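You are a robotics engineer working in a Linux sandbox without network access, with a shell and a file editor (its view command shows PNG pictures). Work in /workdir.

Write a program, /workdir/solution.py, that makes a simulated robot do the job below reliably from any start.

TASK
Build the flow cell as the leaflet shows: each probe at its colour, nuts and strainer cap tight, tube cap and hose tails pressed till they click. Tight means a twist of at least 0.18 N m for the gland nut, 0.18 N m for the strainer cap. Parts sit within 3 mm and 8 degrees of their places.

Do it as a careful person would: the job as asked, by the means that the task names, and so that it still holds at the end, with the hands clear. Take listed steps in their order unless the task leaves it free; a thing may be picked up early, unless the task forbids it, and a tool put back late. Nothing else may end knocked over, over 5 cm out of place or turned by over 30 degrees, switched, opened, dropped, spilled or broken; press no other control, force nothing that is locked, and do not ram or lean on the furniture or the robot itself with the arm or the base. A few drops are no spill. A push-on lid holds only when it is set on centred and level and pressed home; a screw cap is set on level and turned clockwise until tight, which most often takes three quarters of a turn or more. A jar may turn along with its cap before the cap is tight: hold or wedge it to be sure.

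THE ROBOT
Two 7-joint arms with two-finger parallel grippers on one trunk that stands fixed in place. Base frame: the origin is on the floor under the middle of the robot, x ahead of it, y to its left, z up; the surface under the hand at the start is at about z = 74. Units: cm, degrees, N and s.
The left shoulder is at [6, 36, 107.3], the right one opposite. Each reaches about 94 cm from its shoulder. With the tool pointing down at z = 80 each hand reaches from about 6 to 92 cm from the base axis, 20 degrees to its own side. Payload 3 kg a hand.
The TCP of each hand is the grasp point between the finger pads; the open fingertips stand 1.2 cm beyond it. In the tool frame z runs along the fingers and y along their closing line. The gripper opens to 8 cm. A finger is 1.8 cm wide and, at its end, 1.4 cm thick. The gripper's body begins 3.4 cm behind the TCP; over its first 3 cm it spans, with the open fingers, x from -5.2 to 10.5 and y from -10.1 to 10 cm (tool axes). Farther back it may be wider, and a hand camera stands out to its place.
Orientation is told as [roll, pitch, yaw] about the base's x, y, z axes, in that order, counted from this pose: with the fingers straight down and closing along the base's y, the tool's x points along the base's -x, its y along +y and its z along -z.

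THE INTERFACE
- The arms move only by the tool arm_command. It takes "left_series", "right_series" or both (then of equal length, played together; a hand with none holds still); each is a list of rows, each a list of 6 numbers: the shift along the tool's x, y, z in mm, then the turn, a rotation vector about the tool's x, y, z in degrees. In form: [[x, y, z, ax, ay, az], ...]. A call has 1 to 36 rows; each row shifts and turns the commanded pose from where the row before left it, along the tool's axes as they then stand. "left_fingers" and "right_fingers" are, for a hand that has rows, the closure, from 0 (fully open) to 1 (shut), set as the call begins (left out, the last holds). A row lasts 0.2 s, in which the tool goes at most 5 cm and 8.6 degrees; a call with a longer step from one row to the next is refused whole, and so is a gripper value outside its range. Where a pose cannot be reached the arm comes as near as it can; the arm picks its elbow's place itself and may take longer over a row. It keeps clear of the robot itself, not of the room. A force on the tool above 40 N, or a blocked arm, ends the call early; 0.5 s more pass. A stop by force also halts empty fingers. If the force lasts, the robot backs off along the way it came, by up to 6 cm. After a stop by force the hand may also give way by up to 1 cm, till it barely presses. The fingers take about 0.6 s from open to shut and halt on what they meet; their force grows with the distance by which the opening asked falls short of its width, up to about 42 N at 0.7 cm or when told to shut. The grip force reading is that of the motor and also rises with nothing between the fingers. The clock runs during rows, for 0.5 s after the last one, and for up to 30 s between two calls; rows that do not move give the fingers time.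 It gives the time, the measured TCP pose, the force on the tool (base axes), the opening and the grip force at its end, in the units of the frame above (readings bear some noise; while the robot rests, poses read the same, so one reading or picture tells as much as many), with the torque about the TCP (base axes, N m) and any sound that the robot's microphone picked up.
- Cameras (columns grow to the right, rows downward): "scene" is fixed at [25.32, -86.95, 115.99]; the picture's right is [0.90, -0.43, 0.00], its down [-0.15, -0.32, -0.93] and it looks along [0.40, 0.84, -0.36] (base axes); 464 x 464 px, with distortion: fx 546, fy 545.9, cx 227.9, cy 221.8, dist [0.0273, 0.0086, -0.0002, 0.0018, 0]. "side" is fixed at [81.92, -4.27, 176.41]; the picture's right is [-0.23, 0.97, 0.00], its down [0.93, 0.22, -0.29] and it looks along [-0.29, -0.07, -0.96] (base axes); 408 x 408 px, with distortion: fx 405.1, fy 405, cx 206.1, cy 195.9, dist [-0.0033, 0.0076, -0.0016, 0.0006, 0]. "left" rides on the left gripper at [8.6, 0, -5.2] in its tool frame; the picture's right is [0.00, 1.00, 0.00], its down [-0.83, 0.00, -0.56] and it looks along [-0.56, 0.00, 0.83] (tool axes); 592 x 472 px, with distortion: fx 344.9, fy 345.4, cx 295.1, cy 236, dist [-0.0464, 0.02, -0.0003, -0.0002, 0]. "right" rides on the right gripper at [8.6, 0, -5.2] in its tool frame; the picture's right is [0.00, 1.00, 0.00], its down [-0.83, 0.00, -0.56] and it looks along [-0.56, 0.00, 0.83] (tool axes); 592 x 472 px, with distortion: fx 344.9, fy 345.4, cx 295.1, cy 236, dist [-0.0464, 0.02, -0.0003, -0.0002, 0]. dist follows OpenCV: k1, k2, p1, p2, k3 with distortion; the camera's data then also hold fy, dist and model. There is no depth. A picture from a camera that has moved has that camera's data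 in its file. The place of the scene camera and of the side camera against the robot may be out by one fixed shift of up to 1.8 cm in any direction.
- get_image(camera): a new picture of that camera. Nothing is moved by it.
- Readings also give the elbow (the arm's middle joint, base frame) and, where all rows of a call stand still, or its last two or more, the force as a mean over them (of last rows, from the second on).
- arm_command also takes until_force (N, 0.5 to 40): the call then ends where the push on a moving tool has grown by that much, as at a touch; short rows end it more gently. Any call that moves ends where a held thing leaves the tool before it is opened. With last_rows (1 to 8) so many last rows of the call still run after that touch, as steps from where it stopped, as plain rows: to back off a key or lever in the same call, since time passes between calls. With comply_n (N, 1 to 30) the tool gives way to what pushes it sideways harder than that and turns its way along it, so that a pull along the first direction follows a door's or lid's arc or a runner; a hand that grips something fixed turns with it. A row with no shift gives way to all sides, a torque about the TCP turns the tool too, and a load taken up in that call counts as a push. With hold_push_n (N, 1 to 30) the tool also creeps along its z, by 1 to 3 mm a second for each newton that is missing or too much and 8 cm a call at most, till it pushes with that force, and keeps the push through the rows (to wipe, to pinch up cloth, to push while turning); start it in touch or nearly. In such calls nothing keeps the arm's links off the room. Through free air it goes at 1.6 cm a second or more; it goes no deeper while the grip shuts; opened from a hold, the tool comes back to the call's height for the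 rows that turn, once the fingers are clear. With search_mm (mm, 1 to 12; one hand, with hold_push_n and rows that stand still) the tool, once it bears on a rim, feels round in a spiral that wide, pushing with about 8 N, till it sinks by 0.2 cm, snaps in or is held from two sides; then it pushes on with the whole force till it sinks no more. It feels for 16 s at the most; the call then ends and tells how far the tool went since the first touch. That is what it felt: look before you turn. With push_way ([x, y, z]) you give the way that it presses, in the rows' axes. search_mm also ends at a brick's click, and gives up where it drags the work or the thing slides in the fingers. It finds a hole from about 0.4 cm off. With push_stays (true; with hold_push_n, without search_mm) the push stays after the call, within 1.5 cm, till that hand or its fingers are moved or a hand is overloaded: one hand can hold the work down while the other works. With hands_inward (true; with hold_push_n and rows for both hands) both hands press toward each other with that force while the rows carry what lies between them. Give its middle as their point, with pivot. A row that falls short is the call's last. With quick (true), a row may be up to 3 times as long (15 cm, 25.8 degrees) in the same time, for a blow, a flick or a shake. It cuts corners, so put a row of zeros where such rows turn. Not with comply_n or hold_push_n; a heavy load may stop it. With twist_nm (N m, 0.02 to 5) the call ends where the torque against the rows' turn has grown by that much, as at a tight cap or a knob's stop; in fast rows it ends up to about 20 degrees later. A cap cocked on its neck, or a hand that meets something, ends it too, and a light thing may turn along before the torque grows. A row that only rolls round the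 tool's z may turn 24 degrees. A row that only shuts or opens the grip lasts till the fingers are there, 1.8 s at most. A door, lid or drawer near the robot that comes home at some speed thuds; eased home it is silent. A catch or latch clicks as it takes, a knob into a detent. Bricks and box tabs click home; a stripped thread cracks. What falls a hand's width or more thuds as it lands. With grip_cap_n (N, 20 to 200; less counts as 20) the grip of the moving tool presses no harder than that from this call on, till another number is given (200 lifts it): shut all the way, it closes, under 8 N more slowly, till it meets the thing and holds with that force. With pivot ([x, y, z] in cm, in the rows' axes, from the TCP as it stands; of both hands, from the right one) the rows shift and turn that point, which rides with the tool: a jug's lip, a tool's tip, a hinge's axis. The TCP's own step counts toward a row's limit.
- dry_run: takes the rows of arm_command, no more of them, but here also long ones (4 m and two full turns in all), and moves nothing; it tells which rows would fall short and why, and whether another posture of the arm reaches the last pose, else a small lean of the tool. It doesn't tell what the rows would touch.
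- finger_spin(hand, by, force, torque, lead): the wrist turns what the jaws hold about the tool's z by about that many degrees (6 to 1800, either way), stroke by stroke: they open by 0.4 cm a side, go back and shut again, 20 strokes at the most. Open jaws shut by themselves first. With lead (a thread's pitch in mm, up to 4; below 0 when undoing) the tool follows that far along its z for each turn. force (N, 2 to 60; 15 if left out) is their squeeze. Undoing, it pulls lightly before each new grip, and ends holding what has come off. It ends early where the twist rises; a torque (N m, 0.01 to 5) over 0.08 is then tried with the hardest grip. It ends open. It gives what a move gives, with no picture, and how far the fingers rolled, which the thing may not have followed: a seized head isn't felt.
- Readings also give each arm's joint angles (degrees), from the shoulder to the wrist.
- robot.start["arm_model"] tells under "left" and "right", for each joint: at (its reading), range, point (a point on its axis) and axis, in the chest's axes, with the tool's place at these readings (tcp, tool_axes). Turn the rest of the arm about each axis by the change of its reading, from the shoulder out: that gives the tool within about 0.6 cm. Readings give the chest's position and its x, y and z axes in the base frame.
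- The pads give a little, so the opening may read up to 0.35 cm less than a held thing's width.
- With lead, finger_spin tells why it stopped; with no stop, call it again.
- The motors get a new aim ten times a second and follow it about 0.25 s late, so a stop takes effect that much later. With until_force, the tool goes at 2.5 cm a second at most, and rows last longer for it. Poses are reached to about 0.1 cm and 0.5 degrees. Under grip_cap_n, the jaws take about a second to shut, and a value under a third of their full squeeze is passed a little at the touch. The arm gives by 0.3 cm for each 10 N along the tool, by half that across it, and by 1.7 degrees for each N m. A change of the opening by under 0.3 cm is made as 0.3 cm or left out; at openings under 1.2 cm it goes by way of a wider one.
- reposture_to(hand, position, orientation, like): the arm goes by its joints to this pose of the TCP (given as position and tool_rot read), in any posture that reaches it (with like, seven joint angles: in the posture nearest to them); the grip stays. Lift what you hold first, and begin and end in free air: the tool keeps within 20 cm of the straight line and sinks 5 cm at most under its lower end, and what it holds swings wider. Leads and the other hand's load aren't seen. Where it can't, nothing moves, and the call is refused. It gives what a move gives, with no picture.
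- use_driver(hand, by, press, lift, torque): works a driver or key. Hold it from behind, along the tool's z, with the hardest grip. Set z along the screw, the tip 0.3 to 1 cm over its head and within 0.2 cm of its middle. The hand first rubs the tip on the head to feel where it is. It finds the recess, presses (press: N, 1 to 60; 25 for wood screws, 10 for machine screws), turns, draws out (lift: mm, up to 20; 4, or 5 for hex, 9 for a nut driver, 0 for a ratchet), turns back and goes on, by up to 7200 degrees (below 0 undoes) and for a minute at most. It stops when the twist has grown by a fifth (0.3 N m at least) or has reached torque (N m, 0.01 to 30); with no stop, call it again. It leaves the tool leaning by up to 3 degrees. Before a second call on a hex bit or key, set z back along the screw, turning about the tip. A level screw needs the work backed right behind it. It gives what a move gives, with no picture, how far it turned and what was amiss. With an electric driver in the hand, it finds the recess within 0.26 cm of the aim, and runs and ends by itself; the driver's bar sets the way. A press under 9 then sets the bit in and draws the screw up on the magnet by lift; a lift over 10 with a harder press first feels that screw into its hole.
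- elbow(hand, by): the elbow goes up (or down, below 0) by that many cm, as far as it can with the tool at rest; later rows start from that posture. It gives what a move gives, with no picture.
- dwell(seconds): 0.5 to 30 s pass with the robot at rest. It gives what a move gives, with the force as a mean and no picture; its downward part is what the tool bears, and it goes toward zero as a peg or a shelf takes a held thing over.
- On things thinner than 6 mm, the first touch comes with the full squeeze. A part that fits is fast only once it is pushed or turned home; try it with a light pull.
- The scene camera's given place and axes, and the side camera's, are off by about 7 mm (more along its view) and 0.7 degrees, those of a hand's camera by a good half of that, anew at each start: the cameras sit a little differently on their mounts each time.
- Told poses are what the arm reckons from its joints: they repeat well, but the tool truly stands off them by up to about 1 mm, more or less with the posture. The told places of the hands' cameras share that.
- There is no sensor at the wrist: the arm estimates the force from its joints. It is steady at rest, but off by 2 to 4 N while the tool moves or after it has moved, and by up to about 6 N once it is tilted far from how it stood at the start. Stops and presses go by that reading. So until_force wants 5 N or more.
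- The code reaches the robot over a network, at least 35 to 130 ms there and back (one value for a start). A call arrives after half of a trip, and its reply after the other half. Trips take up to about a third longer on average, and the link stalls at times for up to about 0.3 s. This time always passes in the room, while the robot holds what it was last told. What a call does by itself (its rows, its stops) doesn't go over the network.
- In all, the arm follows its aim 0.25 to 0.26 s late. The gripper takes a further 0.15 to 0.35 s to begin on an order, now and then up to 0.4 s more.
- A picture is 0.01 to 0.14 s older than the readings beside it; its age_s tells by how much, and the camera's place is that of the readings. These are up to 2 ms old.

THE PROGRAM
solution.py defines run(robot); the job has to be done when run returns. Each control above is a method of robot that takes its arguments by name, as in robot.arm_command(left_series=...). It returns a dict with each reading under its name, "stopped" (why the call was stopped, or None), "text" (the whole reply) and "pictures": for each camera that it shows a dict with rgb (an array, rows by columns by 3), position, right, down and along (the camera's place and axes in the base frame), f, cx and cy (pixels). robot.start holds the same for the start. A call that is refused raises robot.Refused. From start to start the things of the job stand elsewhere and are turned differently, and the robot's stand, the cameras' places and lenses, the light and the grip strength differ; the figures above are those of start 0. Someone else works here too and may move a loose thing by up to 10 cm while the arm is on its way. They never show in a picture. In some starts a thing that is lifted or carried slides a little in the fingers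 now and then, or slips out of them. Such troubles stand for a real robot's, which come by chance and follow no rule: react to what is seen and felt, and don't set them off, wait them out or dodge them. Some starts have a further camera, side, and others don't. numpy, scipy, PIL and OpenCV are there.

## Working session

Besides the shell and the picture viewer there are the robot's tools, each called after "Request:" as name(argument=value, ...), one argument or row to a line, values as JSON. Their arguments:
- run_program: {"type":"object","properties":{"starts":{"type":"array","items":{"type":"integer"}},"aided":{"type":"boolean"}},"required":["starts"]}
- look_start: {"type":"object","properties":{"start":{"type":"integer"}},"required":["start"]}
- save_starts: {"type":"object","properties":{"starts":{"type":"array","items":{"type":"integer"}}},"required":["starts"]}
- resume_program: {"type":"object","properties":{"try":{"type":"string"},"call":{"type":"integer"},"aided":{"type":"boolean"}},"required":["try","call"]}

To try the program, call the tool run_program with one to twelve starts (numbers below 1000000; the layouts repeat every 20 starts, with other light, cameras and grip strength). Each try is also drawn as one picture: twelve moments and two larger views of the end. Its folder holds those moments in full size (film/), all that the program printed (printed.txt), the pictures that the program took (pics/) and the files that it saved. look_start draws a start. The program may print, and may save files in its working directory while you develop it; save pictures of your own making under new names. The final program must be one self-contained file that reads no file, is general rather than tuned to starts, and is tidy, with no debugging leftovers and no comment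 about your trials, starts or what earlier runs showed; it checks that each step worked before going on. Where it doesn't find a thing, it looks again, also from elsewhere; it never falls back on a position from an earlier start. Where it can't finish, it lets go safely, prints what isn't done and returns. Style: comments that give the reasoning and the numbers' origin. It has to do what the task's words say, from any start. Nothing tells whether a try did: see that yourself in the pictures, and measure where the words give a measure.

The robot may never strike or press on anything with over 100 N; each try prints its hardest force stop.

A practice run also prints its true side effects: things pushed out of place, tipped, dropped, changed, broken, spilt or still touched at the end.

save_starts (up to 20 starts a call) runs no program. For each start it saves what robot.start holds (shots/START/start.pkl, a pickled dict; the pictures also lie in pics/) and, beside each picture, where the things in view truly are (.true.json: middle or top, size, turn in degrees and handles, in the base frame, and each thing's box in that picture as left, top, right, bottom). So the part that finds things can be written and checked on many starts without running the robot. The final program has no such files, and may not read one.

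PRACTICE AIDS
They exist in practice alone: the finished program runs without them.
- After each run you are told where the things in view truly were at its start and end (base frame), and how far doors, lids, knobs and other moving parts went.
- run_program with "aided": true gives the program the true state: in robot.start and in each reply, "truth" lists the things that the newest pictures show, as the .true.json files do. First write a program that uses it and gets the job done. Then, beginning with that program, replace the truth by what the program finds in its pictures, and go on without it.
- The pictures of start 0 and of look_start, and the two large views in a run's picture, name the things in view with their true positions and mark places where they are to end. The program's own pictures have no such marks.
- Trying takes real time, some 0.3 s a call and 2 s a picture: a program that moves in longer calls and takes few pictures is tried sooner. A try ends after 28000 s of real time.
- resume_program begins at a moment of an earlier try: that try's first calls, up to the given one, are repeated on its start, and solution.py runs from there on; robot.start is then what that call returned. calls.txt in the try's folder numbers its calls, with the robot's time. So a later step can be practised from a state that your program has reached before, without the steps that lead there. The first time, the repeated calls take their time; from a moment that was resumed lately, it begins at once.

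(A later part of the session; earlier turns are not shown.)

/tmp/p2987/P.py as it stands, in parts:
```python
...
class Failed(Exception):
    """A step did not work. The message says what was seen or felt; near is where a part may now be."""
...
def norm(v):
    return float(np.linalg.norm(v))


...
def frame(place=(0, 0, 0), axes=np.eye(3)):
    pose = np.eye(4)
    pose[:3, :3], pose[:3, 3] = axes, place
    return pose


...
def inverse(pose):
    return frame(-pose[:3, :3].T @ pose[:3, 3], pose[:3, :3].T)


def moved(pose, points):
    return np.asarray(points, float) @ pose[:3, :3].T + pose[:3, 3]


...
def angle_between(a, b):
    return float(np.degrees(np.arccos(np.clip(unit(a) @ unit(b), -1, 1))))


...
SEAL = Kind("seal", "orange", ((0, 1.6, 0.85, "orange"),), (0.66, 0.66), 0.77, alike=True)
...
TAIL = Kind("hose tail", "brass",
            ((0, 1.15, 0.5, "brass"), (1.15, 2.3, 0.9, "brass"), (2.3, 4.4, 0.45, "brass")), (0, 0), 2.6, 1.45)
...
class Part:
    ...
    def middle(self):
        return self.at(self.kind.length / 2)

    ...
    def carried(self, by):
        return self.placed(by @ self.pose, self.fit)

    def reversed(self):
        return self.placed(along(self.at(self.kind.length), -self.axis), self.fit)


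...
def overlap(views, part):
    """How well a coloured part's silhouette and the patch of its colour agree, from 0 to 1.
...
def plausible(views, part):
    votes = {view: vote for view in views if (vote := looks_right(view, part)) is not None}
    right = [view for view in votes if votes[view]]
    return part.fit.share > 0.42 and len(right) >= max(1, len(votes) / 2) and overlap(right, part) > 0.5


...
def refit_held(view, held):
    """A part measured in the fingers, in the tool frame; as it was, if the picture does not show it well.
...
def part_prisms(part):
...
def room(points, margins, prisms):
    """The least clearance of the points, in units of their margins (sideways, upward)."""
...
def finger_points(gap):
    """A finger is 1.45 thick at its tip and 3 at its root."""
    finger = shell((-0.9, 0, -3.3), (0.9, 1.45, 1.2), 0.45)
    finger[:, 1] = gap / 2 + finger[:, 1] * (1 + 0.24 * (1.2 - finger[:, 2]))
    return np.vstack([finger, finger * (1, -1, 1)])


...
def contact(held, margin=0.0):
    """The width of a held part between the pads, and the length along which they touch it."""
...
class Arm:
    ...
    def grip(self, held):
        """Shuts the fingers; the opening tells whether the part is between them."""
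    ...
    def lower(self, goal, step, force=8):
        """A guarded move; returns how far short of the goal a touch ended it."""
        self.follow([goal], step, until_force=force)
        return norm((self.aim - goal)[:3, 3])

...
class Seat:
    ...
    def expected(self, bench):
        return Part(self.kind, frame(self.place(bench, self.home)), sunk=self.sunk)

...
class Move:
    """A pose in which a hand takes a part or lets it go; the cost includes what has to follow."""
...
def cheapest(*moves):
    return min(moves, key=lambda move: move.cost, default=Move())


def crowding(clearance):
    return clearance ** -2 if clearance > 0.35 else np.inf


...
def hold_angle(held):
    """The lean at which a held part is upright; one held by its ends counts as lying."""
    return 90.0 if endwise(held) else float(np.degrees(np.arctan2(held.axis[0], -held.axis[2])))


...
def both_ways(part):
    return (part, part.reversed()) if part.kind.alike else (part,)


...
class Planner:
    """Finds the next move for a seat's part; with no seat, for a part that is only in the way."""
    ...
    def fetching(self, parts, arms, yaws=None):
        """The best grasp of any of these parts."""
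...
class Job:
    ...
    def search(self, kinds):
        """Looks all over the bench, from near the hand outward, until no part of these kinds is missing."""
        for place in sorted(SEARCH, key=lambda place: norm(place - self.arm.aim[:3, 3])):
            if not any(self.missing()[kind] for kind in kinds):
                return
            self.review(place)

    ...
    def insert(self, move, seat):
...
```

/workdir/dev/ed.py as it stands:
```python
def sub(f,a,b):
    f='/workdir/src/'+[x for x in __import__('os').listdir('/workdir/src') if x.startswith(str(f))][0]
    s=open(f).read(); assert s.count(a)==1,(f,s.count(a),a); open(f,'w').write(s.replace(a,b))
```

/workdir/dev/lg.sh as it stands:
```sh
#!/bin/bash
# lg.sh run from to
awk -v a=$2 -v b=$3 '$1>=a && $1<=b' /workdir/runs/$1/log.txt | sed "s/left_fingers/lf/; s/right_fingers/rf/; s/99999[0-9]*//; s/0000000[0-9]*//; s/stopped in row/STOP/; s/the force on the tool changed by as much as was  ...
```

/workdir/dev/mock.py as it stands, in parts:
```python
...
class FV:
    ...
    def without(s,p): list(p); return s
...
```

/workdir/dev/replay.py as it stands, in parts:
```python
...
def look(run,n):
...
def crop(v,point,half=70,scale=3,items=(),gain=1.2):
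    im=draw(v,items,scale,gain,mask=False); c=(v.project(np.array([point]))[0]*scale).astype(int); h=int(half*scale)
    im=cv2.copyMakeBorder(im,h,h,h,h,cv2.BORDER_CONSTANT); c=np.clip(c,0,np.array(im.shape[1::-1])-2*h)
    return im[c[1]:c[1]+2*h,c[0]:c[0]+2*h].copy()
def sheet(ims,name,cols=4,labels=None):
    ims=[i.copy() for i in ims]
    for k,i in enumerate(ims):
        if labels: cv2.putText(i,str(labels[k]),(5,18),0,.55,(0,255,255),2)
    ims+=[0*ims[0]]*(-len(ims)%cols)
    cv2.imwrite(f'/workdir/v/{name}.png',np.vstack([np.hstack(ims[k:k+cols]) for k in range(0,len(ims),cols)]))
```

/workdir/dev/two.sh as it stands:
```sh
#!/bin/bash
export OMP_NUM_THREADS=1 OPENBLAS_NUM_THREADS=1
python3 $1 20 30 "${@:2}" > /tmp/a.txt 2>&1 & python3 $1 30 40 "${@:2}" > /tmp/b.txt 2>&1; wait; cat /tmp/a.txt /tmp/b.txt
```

```bash
cd /workdir && dev/lg.sh 015_start138 34 62 170 | cut -c1-170; dev/lg.sh 015_start138 105 118 170 | cut -c1-170;  dev/lg.sh 015_start138 218 262 170 | cut -c1-190
```

```text
 34 103.5 look left [65.49 9.78 81.16]
 34 103.5 = relocate <seal [65.54 10.09 74.18] ax[-0.01 -0.02 1. ] sh0.69>
 35 104.9 l 2 [65.47 9.8 88.47] [ -0.1 -0.1 -90.1] F [ 1.4 1.4 -1.6] T 0.0 g 2.9 0.0 
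 36 106.0 l 2 {lf: 0.6375} [65.48 10.02 88.71] [ 0.2 12.1 -90. ] F [-0.1 -0.5 -0.6] T 0.0 g 2.9 0.1 
 37 107.5 l 4 {lf: 0.6375} [65.45 10.05 79.83] [ 0.2 12.1 -90. ] F [ 2.6 -0.6 -2.1] T 0.12 g 2.9 0.2 
 38 109.7 l 8 {uf: 10} [65.51 10.03 76.26] [ 0.2 12.1 -90. ] F [ 1.3 0.2 -0.7] T 0.08 g 2.9 0.0 
 38 109.7 = lower 0.00
 39 111.7 l 1 {cap: 20, lf: 1.0} [65.51 10.03 76.3 ] [ 0.2 12.1 -90. ] F [ 0.3 -0.1 -0.8] T 0.08 g 1.61 18.0 
 40 113.7 l 7 [65.42 10.04 89.35] [ 0.1 12.1 -90. ] F [ 3. 0.1 -2.3] T 0.11 g 1.61 17.4 
 41 114.7 l 2 [65.43 10.01 89.35] [ 0.2 12.1 -90. ] F [ 2.8 0. -2.2] T 0.1 g 1.61 17.8 
 42 114.7 look left [65.5 10.01 89.37]
 42 114.7 = refit_held <seal [-0.83 -0. 2.16] ax[ 0.44 0. -0.9 ] sh0.48>
 42 114.7 >> insert [1.9 left [70.39 -2.05 81.4 ] [-135. 26.] gap2.9] the seal at probe port 1
 43 115.8 l 1 [65.44 10.02 89.78] [ 0.2 12.1 -90. ] F [ 1.5 0.3 -3.1] T 0.01 g 1.61 18.0 
 44 117.7 l 6 [70.45 -2.01 89.64] [ -0.2 26.3 -134.8] F [-0.1 2.6 0.5] T -0.24 g 1.61 17.8 
 45 119.2 l 4 [70.41 -2.02 84.61] [ -0.2 26.3 -134.8] F [ 0.5 -0.5 -1.2] T 0.08 g 1.61 17.8 
 46 119.2 look left [70.48 -2.02 84.63]
 46 119.2 = refit_held <seal [-0.83 -0. 2.16] ax[ 0.44 0. -0.9 ] sh0.48>
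 46 119.2 = refit_block [69.56 -7.89 0. ] fit[-0.01 0.03 -0.23] sh0.69
 47 121.2 l 3 {uf: 12} [70.37 -2.04 82.54] [ 0.3 26.2 -135. ] F [ 2.5 0.8 -1.1] T 0.17 g 1.61 17.3 
 48 121.2 look left [70.43 -2.05 82.56]
 48 121.2 = refit_held <seal [-0.84 -0. 2.24] ax[ 0.43 0. -0.9 ] sh0.35>
 48 121.2 = refit_block [69.57 -7.87 0. ] fit[-0.02 0.01 -0.01] sh0.67
 49 123.2 l 5 {uf: 8} [70.35 -2.05 81.84] [ 0.2 25.7 -135. ] F [ 1.3 -0.3 0.7] T 0.09 g 1.61 17.7 STOP 5 touch
 49 123.2 = lower 0.53
 50 128.4 l 3 {hold_push_n: 10, search_mm: 3} [70.28 -2.1 81.49] [ 0.6 25.8 -134.7] F [ 2.9 -0.8 0.2] T 0.11 g 1.61 17.7 STOP 3 it sank and bears again, or is held from t
 51 129.2 l 1 {uf: 10} [70.3 -2.11 81.49] [ 0.1 25.8 -134.9] F [-0.6 0. 3.4] T 0.1 g 1.61 17.4 
 51 129.2 = lower 0.00
 52 130.6 l 1 {lf: 0.6375} [70.29 -2.12 81.48] [ 0.1 25.8 -134.9] F [ 2.2 -0.4 -0.6] T 0.11 g 2.9 0.1 
 53 132.0 l 4 [70.36 -1.99 86.28] [ 0.1 25.7 -134.9] F [ 1.3 -0.9 -2.6] T 0.05 g 2.9 0.2 
 53 132.0 >> inspect the seal at probe port 1
 54 132.0 look left [70.42 -1.99 86.3 ]
 54 132.0 = refit_block [69.55 -7.87 0. ] fit[ 0. -0.02 0.04] sh0.70
 54 132.0 = find_in_port <seal [70.56 -1.87 79.69] ax[ 0. -0. 1.] sh0.64>
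 55 133.2 l 1 [70.32 -1.96 88.72] [ 0.1 25.8 -134.9] F [ 1.3 -0.9 0. ] T 0.04 g 2.9 0.1 
 56 134.6 l 4 [69.16 -3.3 91.24] [ 0.1 12. -134.9] F [ 0.6 -0.6 -2.9] T 0.01 g 2.9 0.1 
 57 134.6 look left [69.21 -3.3 91.27]
 57 134.6 = refit_block [69.56 -7.87 0. ] fit[-0. 0.01 -0.01] sh0.69
 57 134.6 = find_in_port <seal [70.57 -1.87 79.8 ] ax[0. 0. 1.] sh0.67>
 58 141.1 l 28 [71. 0.05 91.13] [ 0.3 12. 75. ] F [ 0.3 -0.8 -0.8] T -0.06 g 2.9 0.0 
 59 141.1 look left [71.05 0.06 91.15]
 59 141.1 = refit_block [69.59 -7.91 0. ] fit[ 0.04 0.04 -0. ] sh0.83
 59 141.1 = find_in_port <seal [70.56 -1.92 78.73] ax[-0.02 -0.01 1. ] sh0.59>
 59 141.1 >> fetch [2.0 left [57.92 33.34 76.54] [-30. 0.] gap2.9] the seal at probe port 2
 60 144.6 l 13 {lf: 0.6375} [57.75 33.23 88.35] [ 0.1 -0.5 -29.9] F [ 1.4 0. -2.1] T -0.02 g 2.9 0.1 
 61 146.0 l 4 {lf: 0.6375} [57.8 33.23 81.44] [ 0.2 -0.3 -29.6] F [ 1.4 -0.1 -1.5] T -0.15 g 2.9 0.1 
 62 146.0 look left [57.86 33.24 81.46]
 62 146.0 = relocate <seal [57.92 33.4 74.57] ax[-0.01 -0. 1. ] sh0.76>
 105 203.8 l 2 [73.08 23.03 94.27] [ -0.2 0.1 -29.8] F [ 1.6 -1.4 -1.9] T 0.06 g 1.47 36.5 
 106 203.8 look left [73.16 23.02 94.29]
 106 203.8 = refit_held <blue probe [-0.03 -0. 6.99] ax[ 0.01 0. -1. ] sh0.79>
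 106 203.8 >> insert [0.4 left [70.63 -1.86 83.44] [-45. 1.] gap2.7] the blue probe at probe port 1
 107 206.0 l 6 [70.42 -1.79 94.2 ] [ 0.4 0.7 -44.7] F [ 1.3 -0.9 -2.2] T -0.06 g 1.47 35.4 
 108 207.2 l 3 [70.42 -1.87 90.14] [ 0.3 0.5 -44.7] F [ 2.8 -0.7 0.1] T 0.01 g 1.47 36.3 
 109 207.2 look left [70.5 -1.88 90.16]
 109 207.2 = refit_held <blue probe [-0.03 -0. 7. ] ax[ 0.01 -0. -1. ] sh0.76>
 109 207.2 = refit_block [69.51 -7.87 0. ] fit[ 0.05 -0.05 -0.1 ] sh0.80
 110 209.3 l 3 {uf: 12} [70.37 -2.07 88.18] [ -0.3 0.6 -45.2] F [ 1. -0.1 -1.8] T 0.13 g 1.47 35.8 
 111 209.3 look left [70.45 -2.07 88.2 ]
 111 209.3 = refit_held <blue probe [ 0.03 -0. 6.99] ax[ 0. -0. -1.] sh0.69>
 111 209.3 = refit_block [69.54 -7.89 0. ] fit[0.01 0.02 0.05] sh0.76
 112 211.8 l 20 {uf: 8} [70.39 -1.99 87.1 ] [ -0.1 0.6 -45.2] F [ 1.2 0.5 -2.4] T 0.03 g 1.47 35.9 STOP 8 touch
 112 211.8 = lower 3.83
 113 213.3 l 16 {uf: 10} [70.46 -1.99 86.91] [ -0.1 0.6 -45.2] F [ 1.3 -1.6 -2.9] T 0.04 g 1.47 35.9 STOP 5 touch
 113 213.3 = lower 3.63
 114 217.0 l 15 {uf: 13} [70.39 -1.94 83.53] [ 0.3 -0.2 -45.1] F [1.8 2.3 2.9] T 0.07 g 1.47 36.1 
 114 217.0 = lower 0.00
 115 217.9 l 1 {lf: 0.6625} [70.29 -2.03 83.3 ] [ 0.2 -0.2 -45.1] F [ 0.2 0. -0.9] T 0.05 g 2.69 0.1 
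 116 219.3 l 4 [70.32 -1.98 88.38] [ 0.3 -0.2 -45.1] F [ 1. -0.9 -3.5] T 0.02 g 2.69 0.1 
 116 219.3 >> inspect the blue probe at probe port 1
 117 219.3 look left [70.4 -1.98 88.39]
 117 219.3 = refit_block [69.51 -7.9 0. ] fit[ 0.02 -0.02 -0.04] sh0.77
 117 219.3 = find_in_port <blue probe [70.54 -1.98 76.41] ax[-0.01 -0. 1. ] sh0.84>
 117 219.3 >> fetch [1.6 left [73.05 15.88 81.55] [-30. 0.] gap2.7] the yellow probe at probe port 2
 118 221.2 l 5 {lf: 0.6625} [72.92 15.91 88.39] [ -0.2 -0.1 -30. ] F [ 2.1 -1. -0.5] T -0.02 g 2.69 0.0 
 218 377.4 l 3 {uf: 12} [70.41 -7.73 88.47] [ -0.1 -12.5 -45. ] F [ 1.2 -2.9 -0.5] T -0.04 g 3.04 35.7 
 219 377.4 look left [70.48 -7.73 88.49]
 219 377.4 = refit_held <nut [ 0.44 -0.02 2.65] ax[-0.22 0. -0.98] sh0.83>
 219 377.4 = refit_block [69.56 -7.88 0. ] fit[ 0.04 0.03 -0.04] sh0.75
 220 378.4 l 1 [70.45 -7.76 89.2 ] [ -0.1 -12.5 -45. ] F [-1.2 1.1 -2.6] T -0.1 g 3.04 35.9 
 221 379.7 l 3 {uf: 12} [70.5 -7.76 88.44] [ -0.1 -12.5 -45. ] F [-0.7 0.2 0.5] T -0.11 g 3.04 36.2 
 222 379.7 look left [70.58 -7.76 88.47]
 222 379.7 = refit_held <nut [ 0.43 -0.02 2.65] ax[-0.22 0. -0.98] sh0.84>
 222 379.7 = refit_block [69.54 -7.86 0. ] fit[-0.02 -0.01 0.02] sh0.75
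 223 380.8 l 1 [70.36 -7.8 89.27] [ 0.4 -12.6 -45.1] F [ 0. 0.9 -2.6] T -0.19 g 3.04 36.1 
 224 382.1 l 3 {uf: 12} [70.36 -7.79 88.47] [ 0.4 -12.6 -45.1] F [-0.5 -0.3 -1.8] T -0.1 g 3.04 36.1 
 225 382.1 look left [70.43 -7.79 88.5 ]
 225 382.1 = refit_held <nut [ 0.43 -0.01 2.66] ax[-0.22 0. -0.98] sh0.82>
 225 382.1 = refit_block [69.53 -7.87 0. ] fit[ 0.02 -0.02 0. ] sh0.77
 226 388.6 l 26 {uf: 8} [70.49 -7.85 82.03] [ -0.1 -12.6 -44.9] F [ 2.2 -1.2 -2.9] T -0.13 g 3.04 35.6 STOP 26 touch
 226 388.6 = lower 0.15
 227 389.8 l 1 {lf: 0.44} [70.47 -7.89 82.06] [ -0.1 -12.6 -45. ] F [-0.2 -1.3 -0.9] T -0.12 g 4.44 0.0 
 228 391.2 l 4 [70.43 -7.8 87.09] [ -0.1 -12.8 -45. ] F [ 0.8 -1.6 -0.7] T -0.08 g 4.44 0.1 
 228 391.2 >> inspect the nut at probe port 2
 229 391.2 look left [70.5 -7.81 87.12]
 229 391.2 = refit_block [69.51 -7.86 0. ] fit[-0.02 -0.02 -0.03] sh0.74
 229 391.2 = find_in_port <nut [70.6 -7.95 79.22] ax[-0.01 0.02 1. ] sh0.72>
 229 391.2 >> tighten the nut at probe port 2
 230 392.5 l 1 [70.41 -7.8 88.65] [ -0.1 -12.8 -45. ] F [ 0.4 0. -1.3] T -0.04 g 4.44 0.0 
 231 396.3 l 16 [62.9 57.03 98.1 ] [-0.2 0. 0. ] F [ 1.2 -1.4 -1.8] T -0.04 g 4.44 0.0 
 232 402.9 r 26 {rf: 0.4624} [70.23 -7.74 88.42] [ 0. 0.1 -150. ] F [-1.4 0.3 0.2] T -0.09 g 4.3 0.1 
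 233 404.1 r 3 {rf: 0.4624} [70.21 -7.69 86.17] [ 0. 0.1 -149.5] F [-2.6 0. -1.4] T -0.01 g 4.3 0.0 
 234 404.1 look right [70.28 -7.8 86.22]
 234 404.1 = refit_block [69.57 -7.86 0. ] fit[0. 0.06 0.17] sh0.79
 235 405.5 r 3 [70.55 -7.75 84.25] [ 0. 0.1 -150.1] F [-1.6 -1.2 -2.7] T -0.01 g 4.3 0.1 
 236 407.1 r 5 {uf: 10} [70.54 -7.79 82.43] [ 0. 0.1 -150. ] F [-0.3 -0.2 -1.4] T -0.07 g 4.3 0.0 
 236 407.1 = lower 0.00
 237 408.3 r 1 {cap: 200, rf: 1.0} [70.53 -7.76 82.42] [ 0. 0.1 -150. ] F [-0.9 0.9 -1.4] T -0.01 g 3.11 35.8 
 238 411.5 r 13 {twist_nm: 0.5} [70.48 -7.75 82.23] [ 0.1 0.2 -80.3] F [-3.6 1.2 -0.4] T -0.07 g 3.11 36.0 
 239 412.8 r 1 {rf: 0.4624} [70.55 -7.8 82.28] [ 0.1 0.2 -80.4] F [-1.5 -0.2 -1.4] T 0.01 g 4.3 0.0 
 240 416.0 r 13 [70.51 -7.8 82.27] [ -0.1 0. -149.6] F [-0.8 -0.2 -0.9] T -0.21 g 4.3 0.1 
 241 417.0 r 2 [70.53 -7.81 82.34] [ -0.1 -0.1 -149.9] F [-0.5 0.3 -1.5] T -0.12 g 4.3 0.1 
 242 418.7 r 1 {cap: 200, rf: 1.0} [70.5 -7.76 82.33] [ -0.1 -0.1 -149.9] F [-1.9 1.9 -1.4] T 0.03 g 3.04 36.3 
 243 421.9 r 13 {twist_nm: 0.5} [70.48 -7.78 82.13] [ -0.1 0.1 -80.8] F [-4.7 0. -1. ] T -0.01 g 3.04 36.2 
 244 423.1 r 1 {rf: 0.4624} [70.56 -7.81 82.25] [ 0. 0. -80.3] F [-1.8 -0.2 -1.2] T 0.05 g 4.27 0.1 
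 245 426.5 r 13 [70.51 -7.8 82.21] [ -0.1 0.2 -149.2] F [-0.5 0.9 -0.7] T -0.06 g 4.27 0.1 
 246 427.5 r 2 [70.51 -7.81 82.26] [ -0.1 0.1 -150.2] F [-0.5 0.9 -0.9] T -0.08 g 4.27 0.1 
 247 429.2 r 1 {cap: 200, rf: 1.0} [70.49 -7.76 82.25] [ -0.1 0.2 -150.2] F [-0.8 1. -0.5] T -0.08 g 3.08 36.1 
 248 434.8 r 25 {twist_nm: 0.5} [70.47 -7.78 82.09] [ -0.1 0. -80.4] F [-4.6 -0.4 -1.3] T 0.07 g 3.04 35.7 
 249 436.0 r 1 {rf: 0.4624} [70.57 -7.74 82.28] [ 0.1 0. -80.3] F [-1.5 0.9 -1.9] T 0.02 g 4.27 0.0 
 250 439.2 r 13 [70.49 -7.82 82.22] [ -0.3 0.2 -149.8] F [-2.6 0.7 -0.6] T 0.0 g 4.27 0.0 
 251 440.2 r 2 [70.52 -7.8 82.37] [ -0.3 0.2 -149.9] F [-1.9 0.2 -1.2] T -0.2 g 4.27 0.0 
 252 441.9 r 1 {cap: 200, rf: 1.0} [70.5 -7.77 82.36] [ -0.3 0.2 -150.4] F [-1.8 0.1 -0.9] T -0.04 g 3.11 36.0 
 253 447.1 r 25 {twist_nm: 0.5} [70.57 -7.83 82.3 ] [ 0. 0. -27.] F [-1.6 -0.1 -0.8] T -0.17 g 3.01 32.1 STOP 21 the torque grew by the amount asked; the commanded pose i
 254 448.1 r 1 {rf: 0.4624} [70.58 -7.82 82.31] [ 0. 0. -26.4] F [-1.8 0.1 -0.9] T 0.09 g 4.3 0.0 
 255 450.7 r 10 [70.57 -7.79 82.28] [ -0.2 -0.1 -149.1] F [-1.5 0.3 -0.2] T 0.07 g 4.3 0.1 
 256 451.7 r 2 [70.5 -7.74 82.24] [ -0.2 -0.1 -149.7] F [-1.7 0.1 -0.7] T 0.03 g 4.3 0.2 
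 257 453.4 r 1 {cap: 200, rf: 1.0} [70.51 -7.75 82.25] [ -0.2 -0.1 -149.2] F [-1.2 0.3 -0.3] T 0.33 g 3.04 35.8 
 258 462.6 r 25 {twist_nm: 0.5} [70.46 -7.72 82.22] [ -0.2 0. -78.4] F [-1.1 -0.4 -1.8] T 0.44 g 3.08 36.4 
 259 464.0 r 1 {rf: 0.4624} [70.54 -7.79 82.22] [ -0.3 0. -79.5] F [-2.6 -0.7 -1.4] T 0.07 g 4.27 0.1 
 260 467.2 r 13 [70.54 -7.77 82.31] [ -0.1 -0.1 -149.7] F [-1.1 0.6 -1.9] T -0.18 g 4.27 0.0 
 261 468.2 r 2 [70.49 -7.7 82.35] [ -0.1 -0.1 -149.5] F [-1. 0.3 -2.5] T -0.03 g 4.27 0.1 
 262 469.9 r 1 {cap: 200, rf: 1.0} [70.52 -7.73 82.36] [ -0.1 -0.1 -149.5] F [-1.2 0.4 -1.9] T 0.07 g 3.08 36.0 
```

```bash
cd /workdir && cat > dev/t39.py <<'EOF'
from replay import *
ims=[];L=[]
R='015_start138'
v=look(R,34); p=v.bench.loose; q=min((x for x in p if x.kind is SEAL),key=lambda x:norm(x.middle-(65.5,10,75))); ims.append(crop(v,q.middle,60,3.6,[],gain=1.3)); L.append(34)
for n in (42,48):
    v=look(R,n); h=refit_held(v,v.held).carried(v.tool); ims.append(crop(v,h.middle,60,3.6,[(h.outline,h.pose)],gain=1.3)); L.append(n)
for n in (54,57,59):
    v=look(R,n); e=v.seats[0].expected(v.bench); ims.append(crop(v,e.middle,60,3.6,[(e.outline,e.pose)],gain=1.3)); L.append(n)
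sheet(ims,'a',3,L)
EOF
python3 dev/t39.py
```

```text
(no output)
```

View /workdir/v/a.png

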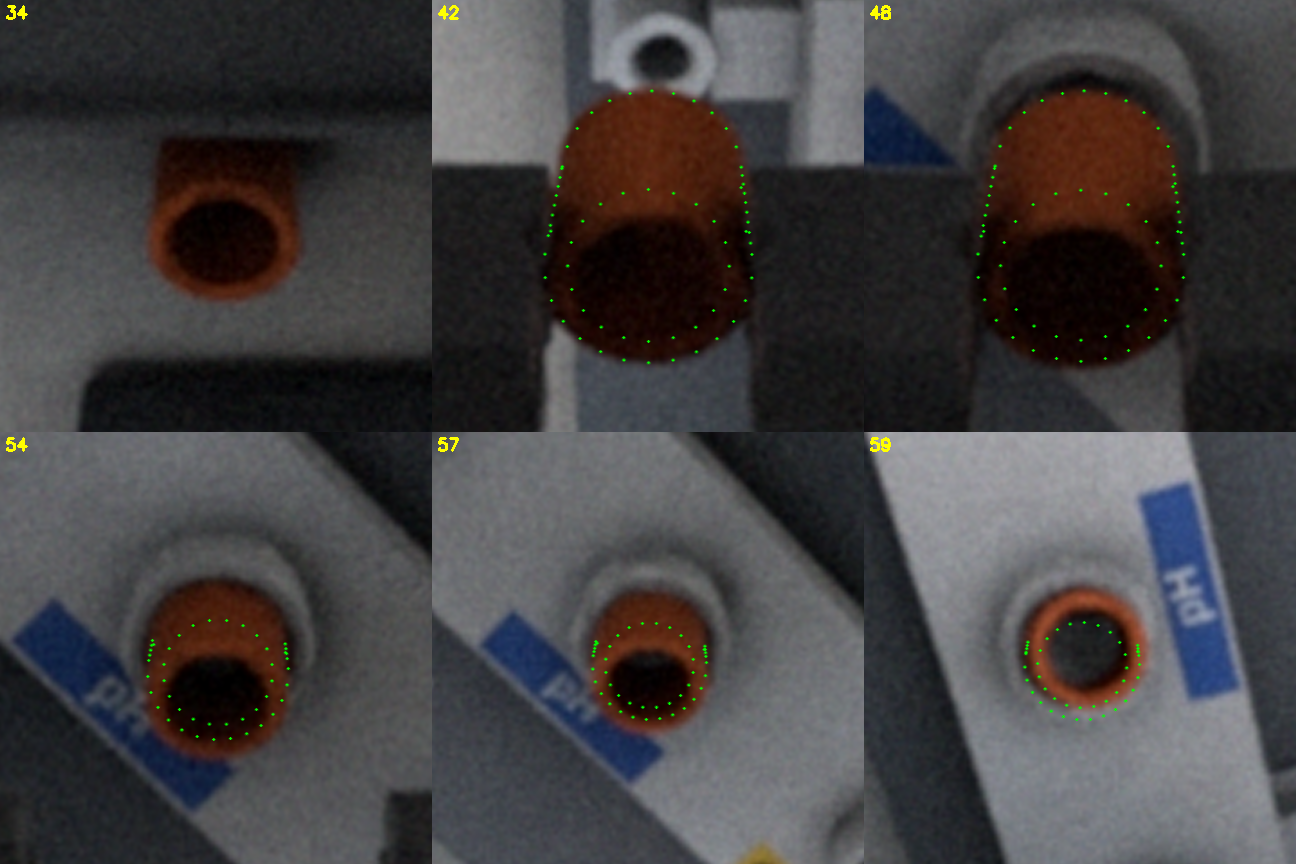

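```bash
cd /workdir && cat dev/t27.py; echo ------; cat dev/t29.py; ls runs | sed 's/_start.*//' | uniq -c; du -sh runs
```

```text
# re-run refit_held on all logged looks with a held part; compare with logged result and truth
from replay import *
import re
for R in sys.argv[1:]:
    lines=open(f'/workdir/runs/{R}/log.txt').read().split('\n')
    for i,l in enumerate(lines):
        m=re.match(r'\s*(\d+).*= refit_held <(.*?) \[(.*?)\] ax\[(.*?)\]( sh\S+)?>',l)
        if not m: continue
        n=int(m[1]); k=KN[m[2]]
        try: v=look(R,n)
        except (FileNotFoundError,AssertionError): continue
        old=Part(k,along(np.array(m[3].split(),float),np.array(m[4].split(),float)))
        t0=time.time(); h=refit_held(v,v.held); dt=time.time()-t0
        if h is None: print(R[-2:],n,k.name,'NONE old',m[5]); continue
        a=angle_between(h.axis,old.axis); a=min(a,180-a) if k.alike else a
        if norm(h.middle-old.middle)>.08 or a>2.5:
            print(R[-2:],n,k.name,'prior',v.held.middle,round(hold_angle(v.held)),'old',old.middle,round(hold_angle(old)),m[5],'new',h.middle,round(hold_angle(h)),f'sh{h.fit.share:.2f} ov{overlap([v],h.carried(v.tool)):.2f} {dt:.1f}s',flush=True)
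------
from replay import *
ims=[];L=[]
for a in sys.argv[1:]:
    s,n=a.split(':'); v=look(f'011_start{s}' if len(s)<4 else s,int(n)); items=[]; p=moved(v.tool,(0,0,2))
    if v.held:
        items=[(v.held.outline,v.tool@v.held.pose,(0,0,255))]
        h=refit_held(v,v.held)
        if h: items+=[(h.outline,v.tool@h.pose)]
    ims.append(crop(v,p,100,2.1,items)); L.append(a)
sheet(ims,'a',4,L)
      1 002
      1 003
      4 004
      1 005
      3 006
     10 007
     12 008
     10 009
      6 010
      6 011
      4 012
      4 013
     12 014
      8 015
2.5G	runs
```

```bash
cd /workdir && cat > dev/t40.py <<'EOF'
# all held SEAL/TAIL looks: straight fit vs best swung fit
from replay import *
import re,os
orig_plainest=P.plainest
for R in sys.argv[1:]:
  for RR in sorted(glob.glob(f'runs/{R}_*')):
    if not os.path.exists(RR+'/log.txt'): continue
    RR=RR[5:]
    for l in open(f'/workdir/runs/{RR}/log.txt'):
        m=re.match(r'\s*(\d+).*= refit_held <(seal|hose tail) ',l)
        if not m: continue
        n=int(m[1])
        try: v=look(RR,n)
        except (FileNotFoundError,AssertionError): continue
        S={}
        def pl(vs,ps): S['b']=orig_plainest(vs,ps); return S['b']
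        P.plainest=pl
        h=P.refit_held(v,v.held); b=S['b']; ob=overlap([v],b)
        hb=b.carried(inverse(v.tool)); a=angle_between(h.axis,hb.axis)
        if a>2 or ob<.9:
            print(RR[:3],RR[9:],n,m[2],f'prior {hold_angle(v.held):.0f} straight {hold_angle(hb):.0f} sh{b.fit.share:.2f} ev{b.fit.evidence:.0f} ov{ob:.2f} | result {hold_angle(h):.0f}',f'sh{h.fit.share:.2f} ev{h.fit.evidence:.0f} ov{overlap([v],h.carried(v.tool)):.2f}' if h is not v.held else 'prior kept',flush=True)
EOF
export OMP_NUM_THREADS=1 OPENBLAS_NUM_THREADS=1; (python3 dev/t40.py 011 013 015 > /tmp/a.txt 2>&1 & python3 dev/t40.py 014 > /tmp/b.txt 2>&1; wait); cat /tmp/a.txt /tmp/b.txt
```

```text
011 62 437 hose tail prior -132 straight -132 sh0.62 ev6 ov0.81 | result -101 sh0.74 ev6 ov0.97
011 63 61 seal prior -12 straight -12 sh0.66 ev8 ov0.81 | result -12 sh0.66 ev8 ov0.81
011 64 61 seal prior -54 straight -54 sh0.39 ev-0 ov0.80 | result -39 sh0.55 ev3 ov0.96
011 64 140 seal prior 12 straight 13 sh0.56 ev4 ov0.84 | result 13 sh0.56 ev4 ov0.84
011 64 534 hose tail prior -78 straight -79 sh0.27 ev-5 ov0.74 | result 122 sh0.41 ev1 ov0.87
011 64 536 hose tail prior -78 straight -79 sh0.25 ev-6 ov0.71 | result 95 sh0.39 ev-0 ov0.89
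011 64 538 hose tail prior -92 straight -94 sh0.46 ev2 ov0.76 | result 96 sh0.39 ev-0 ov0.89
011 64 540 hose tail prior -94 straight -94 sh0.45 ev1 ov0.76 | result 95 sh0.38 ev-1 ov0.89
011 64 550 hose tail prior -0 straight -1 sh0.61 ev6 ov0.71 | result 25 sh0.59 ev6 ov0.86
011 64 553 hose tail prior -1 straight -1 sh0.69 ev9 ov0.83 | result 164 sh0.60 ev9 ov0.97
011 64 555 hose tail prior -1 straight -2 sh0.71 ev10 ov0.78 | result 163 sh0.62 ev9 ov0.95
011 64 558 hose tail prior -2 straight -4 sh0.66 ev8 ov0.78 | result 160 sh0.59 ev9 ov0.96
011 64 561 hose tail prior -4 straight -5 sh0.65 ev7 ov0.80 | result 158 sh0.50 ev4 ov0.95
011 64 569 hose tail prior -5 straight -3 sh0.30 ev-3 ov0.74 | result 174 sh0.53 ev5 ov0.91
011 64 572 hose tail prior 4 straight 4 sh0.76 ev8 ov0.69 | result 173 sh0.59 ev8 ov0.96
011 64 574 hose tail prior 4 straight 2 sh0.69 ev7 ov0.69 | result 173 sh0.61 ev8 ov0.99
011 64 577 hose tail prior 2 straight 1 sh0.69 ev7 ov0.68 | result 168 sh0.69 ev11 ov0.97
011 64 580 hose tail prior 1 straight 0 sh0.67 ev7 ov0.68 | result 170 sh0.61 ev8 ov0.99
011 64 588 hose tail prior 0 straight 4 sh0.52 ev3 ov0.64 | result -170 sh0.55 ev4 ov0.90
011 64 591 hose tail prior 4 straight 6 sh0.76 ev7 ov0.68 | result 178 sh0.58 ev6 ov0.92
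011 64 593 hose tail prior 6 straight 6 sh0.67 ev5 ov0.70 | result -164 sh0.48 ev2 ov0.98
011 64 601 hose tail prior 6 straight 6 sh0.31 ev-2 ov0.84 | result -172 sh0.55 ev4 ov0.94
011 64 604 hose tail prior 7 straight 7 sh0.42 ev1 ov0.76 | result -173 sh0.57 ev6 ov0.93
011 65 89 seal prior 12 straight 13 sh0.68 ev7 ov0.82 | result 13 sh0.68 ev7 ov0.82
011 65 498 hose tail prior -78 straight -80 sh0.38 ev-1 ov0.86 | result -89 sh0.64 ev7 ov0.97
011 65 513 hose tail prior -1 straight 1 sh0.29 ev-3 ov0.25 | result -1 prior kept
011 65 515 hose tail prior -1 straight -2 sh0.47 ev2 ov0.25 | result -1 prior kept
011 65 518 hose tail prior -2 straight -3 sh0.47 ev2 ov0.37 | result -2 prior kept
011 69 85 seal prior -0 straight -0 sh0.55 ev4 ov0.88 | result -0 sh0.55 ev4 ov0.88
011 69 88 seal prior -0 straight -0 sh0.55 ev4 ov0.88 | result -0 sh0.55 ev4 ov0.88
015 120 449 hose tail prior -90 straight -90 sh0.17 ev-5 ov0.87 | result -90 prior kept
015 120 451 hose tail prior -90 straight -90 sh0.14 ev-6 ov0.86 | result -90 prior kept
015 123 71 seal prior -12 straight -12 sh0.67 ev9 ov0.81 | result -12 sh0.67 ev9 ov0.81
015 133 80 seal prior -12 straight -12 sh0.72 ev11 ov0.84 | result -12 sh0.72 ev11 ov0.84
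015 133 534 hose tail prior -90 straight -90 sh0.13 ev-7 ov0.61 | result -90 prior kept
015 133 536 hose tail prior -90 straight -89 sh0.12 ev-9 ov0.65 | result -90 prior kept
015 133 544 hose tail prior -90 straight -89 sh0.13 ev-8 ov0.66 | result -90 prior kept
015 133 546 hose tail prior -90 straight -89 sh0.13 ev-8 ov0.66 | result -90 prior kept
015 137 480 hose tail prior -13 straight -12 sh0.85 ev16 ov0.88 | result -12 sh0.85 ev16 ov0.88
015 137 502 hose tail prior -66 straight -66 sh0.19 ev-3 ov0.90 | result 85 sh0.61 ev3 ov0.97
015 138 42 seal prior 12 straight 12 sh0.59 ev5 ov0.91 | result 26 sh0.48 ev2 ov1.00
015 139 40 seal prior 0 straight 1 sh0.65 ev7 ov0.83 | result 1 sh0.65 ev7 ov0.83
015 139 497 hose tail prior -66 straight -66 sh0.29 ev-3 ov0.89 | result -66 prior kept
014 110 82 seal prior 0 straight 0 sh0.50 ev3 ov0.90 | result 0 sh0.50 ev3 ov0.90
014 111 59 seal prior 0 straight 0 sh0.51 ev3 ov0.83 | result 0 sh0.51 ev3 ov0.83
014 112 40 seal prior 0 straight -0 sh0.64 ev7 ov0.86 | result -0 sh0.64 ev7 ov0.86
014 116 40 seal prior 0 straight 0 sh0.60 ev6 ov0.81 | result 0 sh0.60 ev6 ov0.81
014 116 577 hose tail prior -102 straight -103 sh0.70 ev5 ov0.89 | result -103 sh0.70 ev5 ov0.89
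```

```bash
cd /workdir && python3 - <<'EOF'
import sys; sys.path.insert(0,'dev')
from ed import sub
sub(45,'''        best = max(swung, key=partial(merit, [view]), default=best)''','''        best = max([best, *swung], key=partial(merit, [view]))''')
EOF
python3 dev/t29.py 015_start133:80 015_start123:71 015_start139:40 014_start116:40 015_start138:42 015_start120:449 015_start133:534 015_start139:497 015_start137:502 015_start137:480 014_start116:577 014_start111:59
```

```text
(no output)
```

View /workdir/v/a.png

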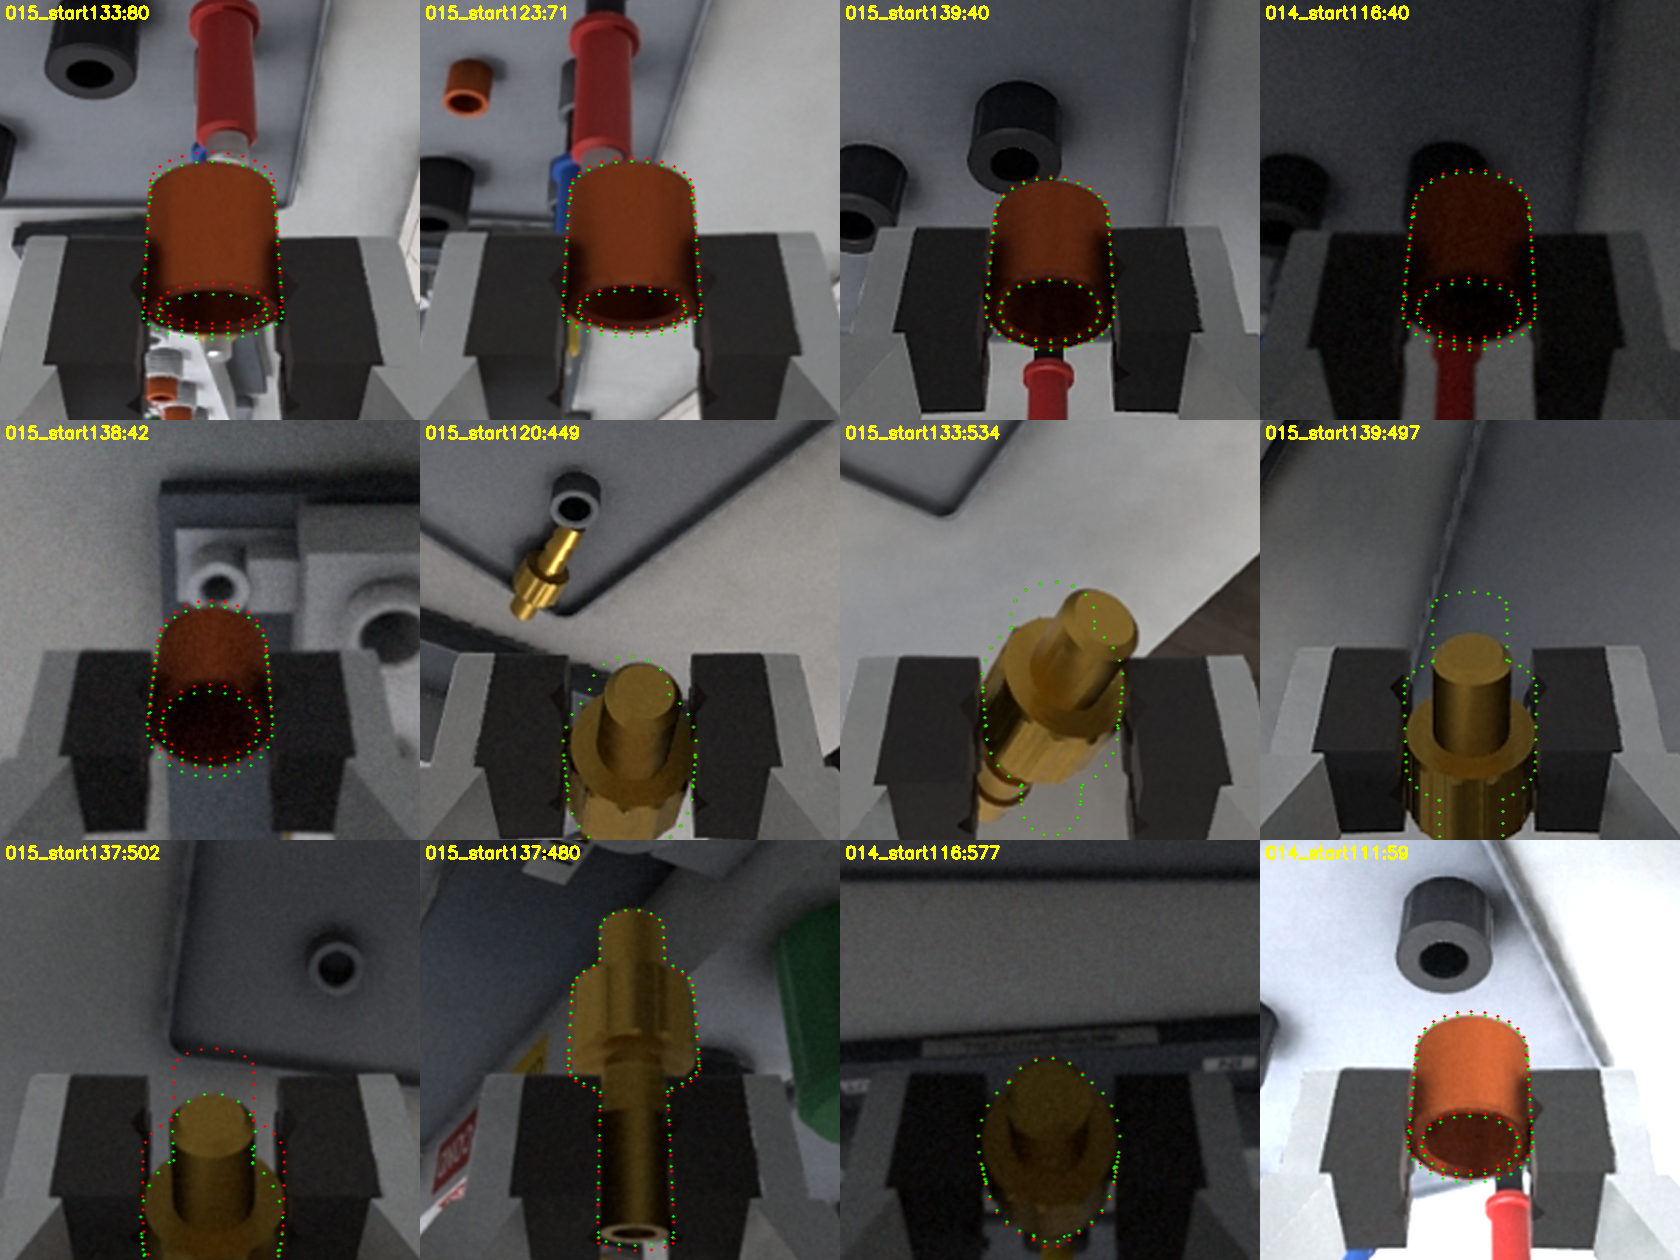

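```bash
cd /workdir && python3 - <<'EOF'
import re,glob,collections,numpy as np
D=collections.defaultdict(list)
for f in glob.glob('runs/01[45]_*/log.txt'):
    ctx=None
    for l in open(f):
        if m:=re.search(r'>> (\w+)',l): ctx=m[1]
        if m:=re.search(r'= find_in_port <(.*?) \[(.*?)\]',l):
            D[(m[1].split()[-1] if 'probe' in m[1] else m[1],ctx)].append(float(m[2].split()[2]))
for k,v in sorted(D.items()): v=np.sort(v); print(k,len(v),v[:4],np.median(v),v[-4:])
EOF
```

```text
('float', 'inspect') 16 [78.38 78.4  78.41 78.41] 78.435 [78.49 78.5  78.5  78.53]
('hose tail', 'inspect') 1 [76.18] 76.18 [76.18]
('nut', 'inspect') 49 [78.89 79.17 79.18 79.18] 79.23 [79.36 79.36 79.41 79.42]
('nut', 'tighten') 48 [78.75 78.8  78.81 78.81] 78.86 [78.94 78.95 78.95 78.96]
('probe', 'inspect') 48 [76.41 76.43 76.47 76.48] 76.58 [76.62 76.63 76.64 76.65]
('screen', 'inspect') 16 [75.75 75.75 75.77 75.78] 75.815 [75.86 75.86 75.87 75.87]
('seal', 'inspect') 50 [78.73 79.08 79.1  79.1 ] 79.18 [79.22 79.23 79.69 79.8 ]
('sight tube', 'inspect') 16 [75.74 75.77 75.77 75.78] 75.805 [75.85 75.87 75.9  75.92]
('strainer cap', 'inspect') 16 [78.87 78.87 78.88 78.88] 78.905 [78.92 78.92 78.93 78.94]
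('strainer cap', 'tighten') 16 [78.42 78.45 78.46 78.46] 78.485 [78.51 78.51 78.52 78.54]
```

```bash
cd /workdir && python3 - <<'EOF'
import sys; sys.path.insert(0,'dev')
from ed import sub
sub(45,'''    # A hose tail that lies across its socket has edges much like those of one that stands in it.
    fits = [fit for fit in fits if plausible(views, fit) and (fit.kind is not TAIL or overlap(views, fit) > 0.85)]
''','''    # One that seems to be deeper than it can go is leaning away from the camera.
    fits = [fit for fit in fits if plausible(views, fit) and fit.middle[2] > part.middle[2] - 0.25]
    # A hose tail that lies across its socket has edges much like those of one that stands in it.
    fits = [fit for fit in fits if fit.kind is not TAIL or overlap(views, fit) > 0.85]
''')
sub(50,'''    def obstacles(self):
''','''    def without(self, part):
        return replace(self, loose=[other for other in self.loose if other is not part])

    def obstacles(self):
''')
sub(70,'''            bench = replace(self.bench, loose=[part for part in self.bench.loose if part is not other])
            cost = Planner(self.arms, bench, self.seat).fetching(parts, self.arms).cost
''','''            cost = Planner(self.arms, self.bench.without(other), self.seat).fetching(parts, self.arms).cost
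''')
sub(70,'''def best_pose(arm, tools, width, prisms, bound=np.inf, asides=(0,)):
    """The cheapest of these poses for fingers that open round something of this width."""
    best = Move(bound)
''','''def finger_crowding(tool, gap, prisms):
    return crowding(room(moved(tool, finger_points(round(gap, 1))), (0.3, 0.03), prisms))


def best_pose(arm, tools, width, prisms, bound=np.inf, others=None):
    """The cheapest of these poses for fingers that open round something of this width.

    For a grasp, others are all obstacles but the part: none may come between it and a pad.
    The hand may then stand a little aside, as the pads push the part to their middle.
    """
    best, asides = Move(bound), (0,) if others is None else (0, -0.35, 0.35)
''')
sub(70,'''                total = cost + crowding(room(moved(pose, finger_points(gap)), (0.3, 0.03), prisms))
                best = cheapest(best, Move(total, arm, pose, gap))
''','''                total = cost + finger_crowding(pose, gap, prisms)
                if total < best.cost and (others is None or finger_crowding(pose, width, others) < np.inf):
                    best = Move(total, arm, pose, gap)
''')
sub(70,'''        for part in (way for part in parts for way in (both_ways(part) if part.lying else [part])):
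            prisms = np.vstack([self.prisms, np.float32(part_prisms(part))])
''','''        surrounded = [(part, self.bench.without(part).obstacles()) for part in parts]
        for part, others in surrounded + [(part.reversed(), others) for part, others in surrounded
                                          if part.lying and part.kind.alike]:
            prisms = np.vstack([others, np.float32(part_prisms(part))])
''')
sub(70,'''best.cost - least, (0, -0.35, 0.35))''','''best.cost - least, others)''')
sub(70,'''    for lift in (0, 0.35, 0.7):
        if not part.lying:''','''    for lift in (0, 0.3, 0.5, 0.7):
        if not part.lying:''')
sub(70,'''kind.length < 6 and lift < 0.5 else ():''','''kind.length < 6 and lift < 0.6 else ():''')
sub(80,'''            if arm.lower(move.tool, 0.5, 10) > 0.35:
                raise Failed(f"the hand met something on its way down to the {part.kind.name}")
            off = moved(inverse(arm.pose), move.tool[:3, 3])
            arm.grip(move.held.carried(frame(off * (1, 0, 1))))
''','''            short = arm.lower(move.tool, 0.5, 10)
            held = move.held.carried(frame(moved(inverse(arm.pose), move.tool[:3, 3]) * (1, 0, 1)))
            if short > 0.35 or not contact(held)[0]:
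                raise Failed(f"the hand met something on its way down to the {part.kind.name}")
            arm.grip(held)
''')
EOF
grep -n "both_ways\|replace(self.bench" src/*.py; time dev/two.sh dev/mock.py 0
```

```text
src/70_plan.py:135:def both_ways(part):
src/70_plan.py:213:        held = min(both_ways(held), key=lambda part: abs(hold_angle(part)))
src/70_plan.py:228:        for part, angle in product(both_ways(held), LEANS):
src/70_plan.py:301:                later = Planner(self.arms, replace(self.bench, loose=[part], fitted=fitted), seat)
src/80_job.py:153:            view = view.without([replace(self.bench.fitted[seat.mate], sunk=5.0)])
0 OK sim 693s cpu 25s pics 107 msgs 0 {} The flow cell is built.
1 OK sim 710s cpu 25s pics 110 msgs 0 {} The flow cell is built.
2 OK sim 679s cpu 15s pics 107 msgs 0 {} The flow cell is built.
3 OK sim 692s cpu 16s pics 107 msgs 0 {} The flow cell is built.
4 OK sim 758s cpu 27s pics 115 msgs 0 {} The flow cell is built.
5 OK sim 686s cpu 17s pics 107 msgs 0 {} The flow cell is built.
6 OK sim 639s cpu 14s pics 103 msgs 0 {} The flow cell is built.
7 OK sim 657s cpu 17s pics 104 msgs 0 {} The flow cell is built.
8 OK sim 665s cpu 13s pics 107 msgs 0 {} The flow cell is built.
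9 OK sim 679s cpu 13s pics 107 msgs 0 {} The flow cell is built.
10 OK sim 651s cpu 19s pics 105 msgs 0 {} The flow cell is built.
11 OK sim 692s cpu 19s pics 110 msgs 0 {} The flow cell is built.
12 OK sim 714s cpu 30s pics 110 msgs 0 {} The flow cell is built.
13 OK sim 691s cpu 16s pics 110 msgs 0 {} The flow cell is built.
14 OK sim 684s cpu 15s pics 106 msgs 0 {} The flow cell is built.
15 OK sim 681s cpu 42s pics 106 msgs 0 {} The flow cell is built.
16 OK sim 709s cpu 41s pics 110 msgs 0 {} The flow cell is built.
17 OK sim 680s cpu 18s pics 107 msgs 0 {} The flow cell is built.
18 OK sim 710s cpu 13s pics 107 msgs 0 {} The flow cell is built.
19 OK sim 729s cpu 22s pics 109 msgs 0 {} The flow cell is built.
real	3m55.928s
user	6m40.830s
sys	0m7.885s
```

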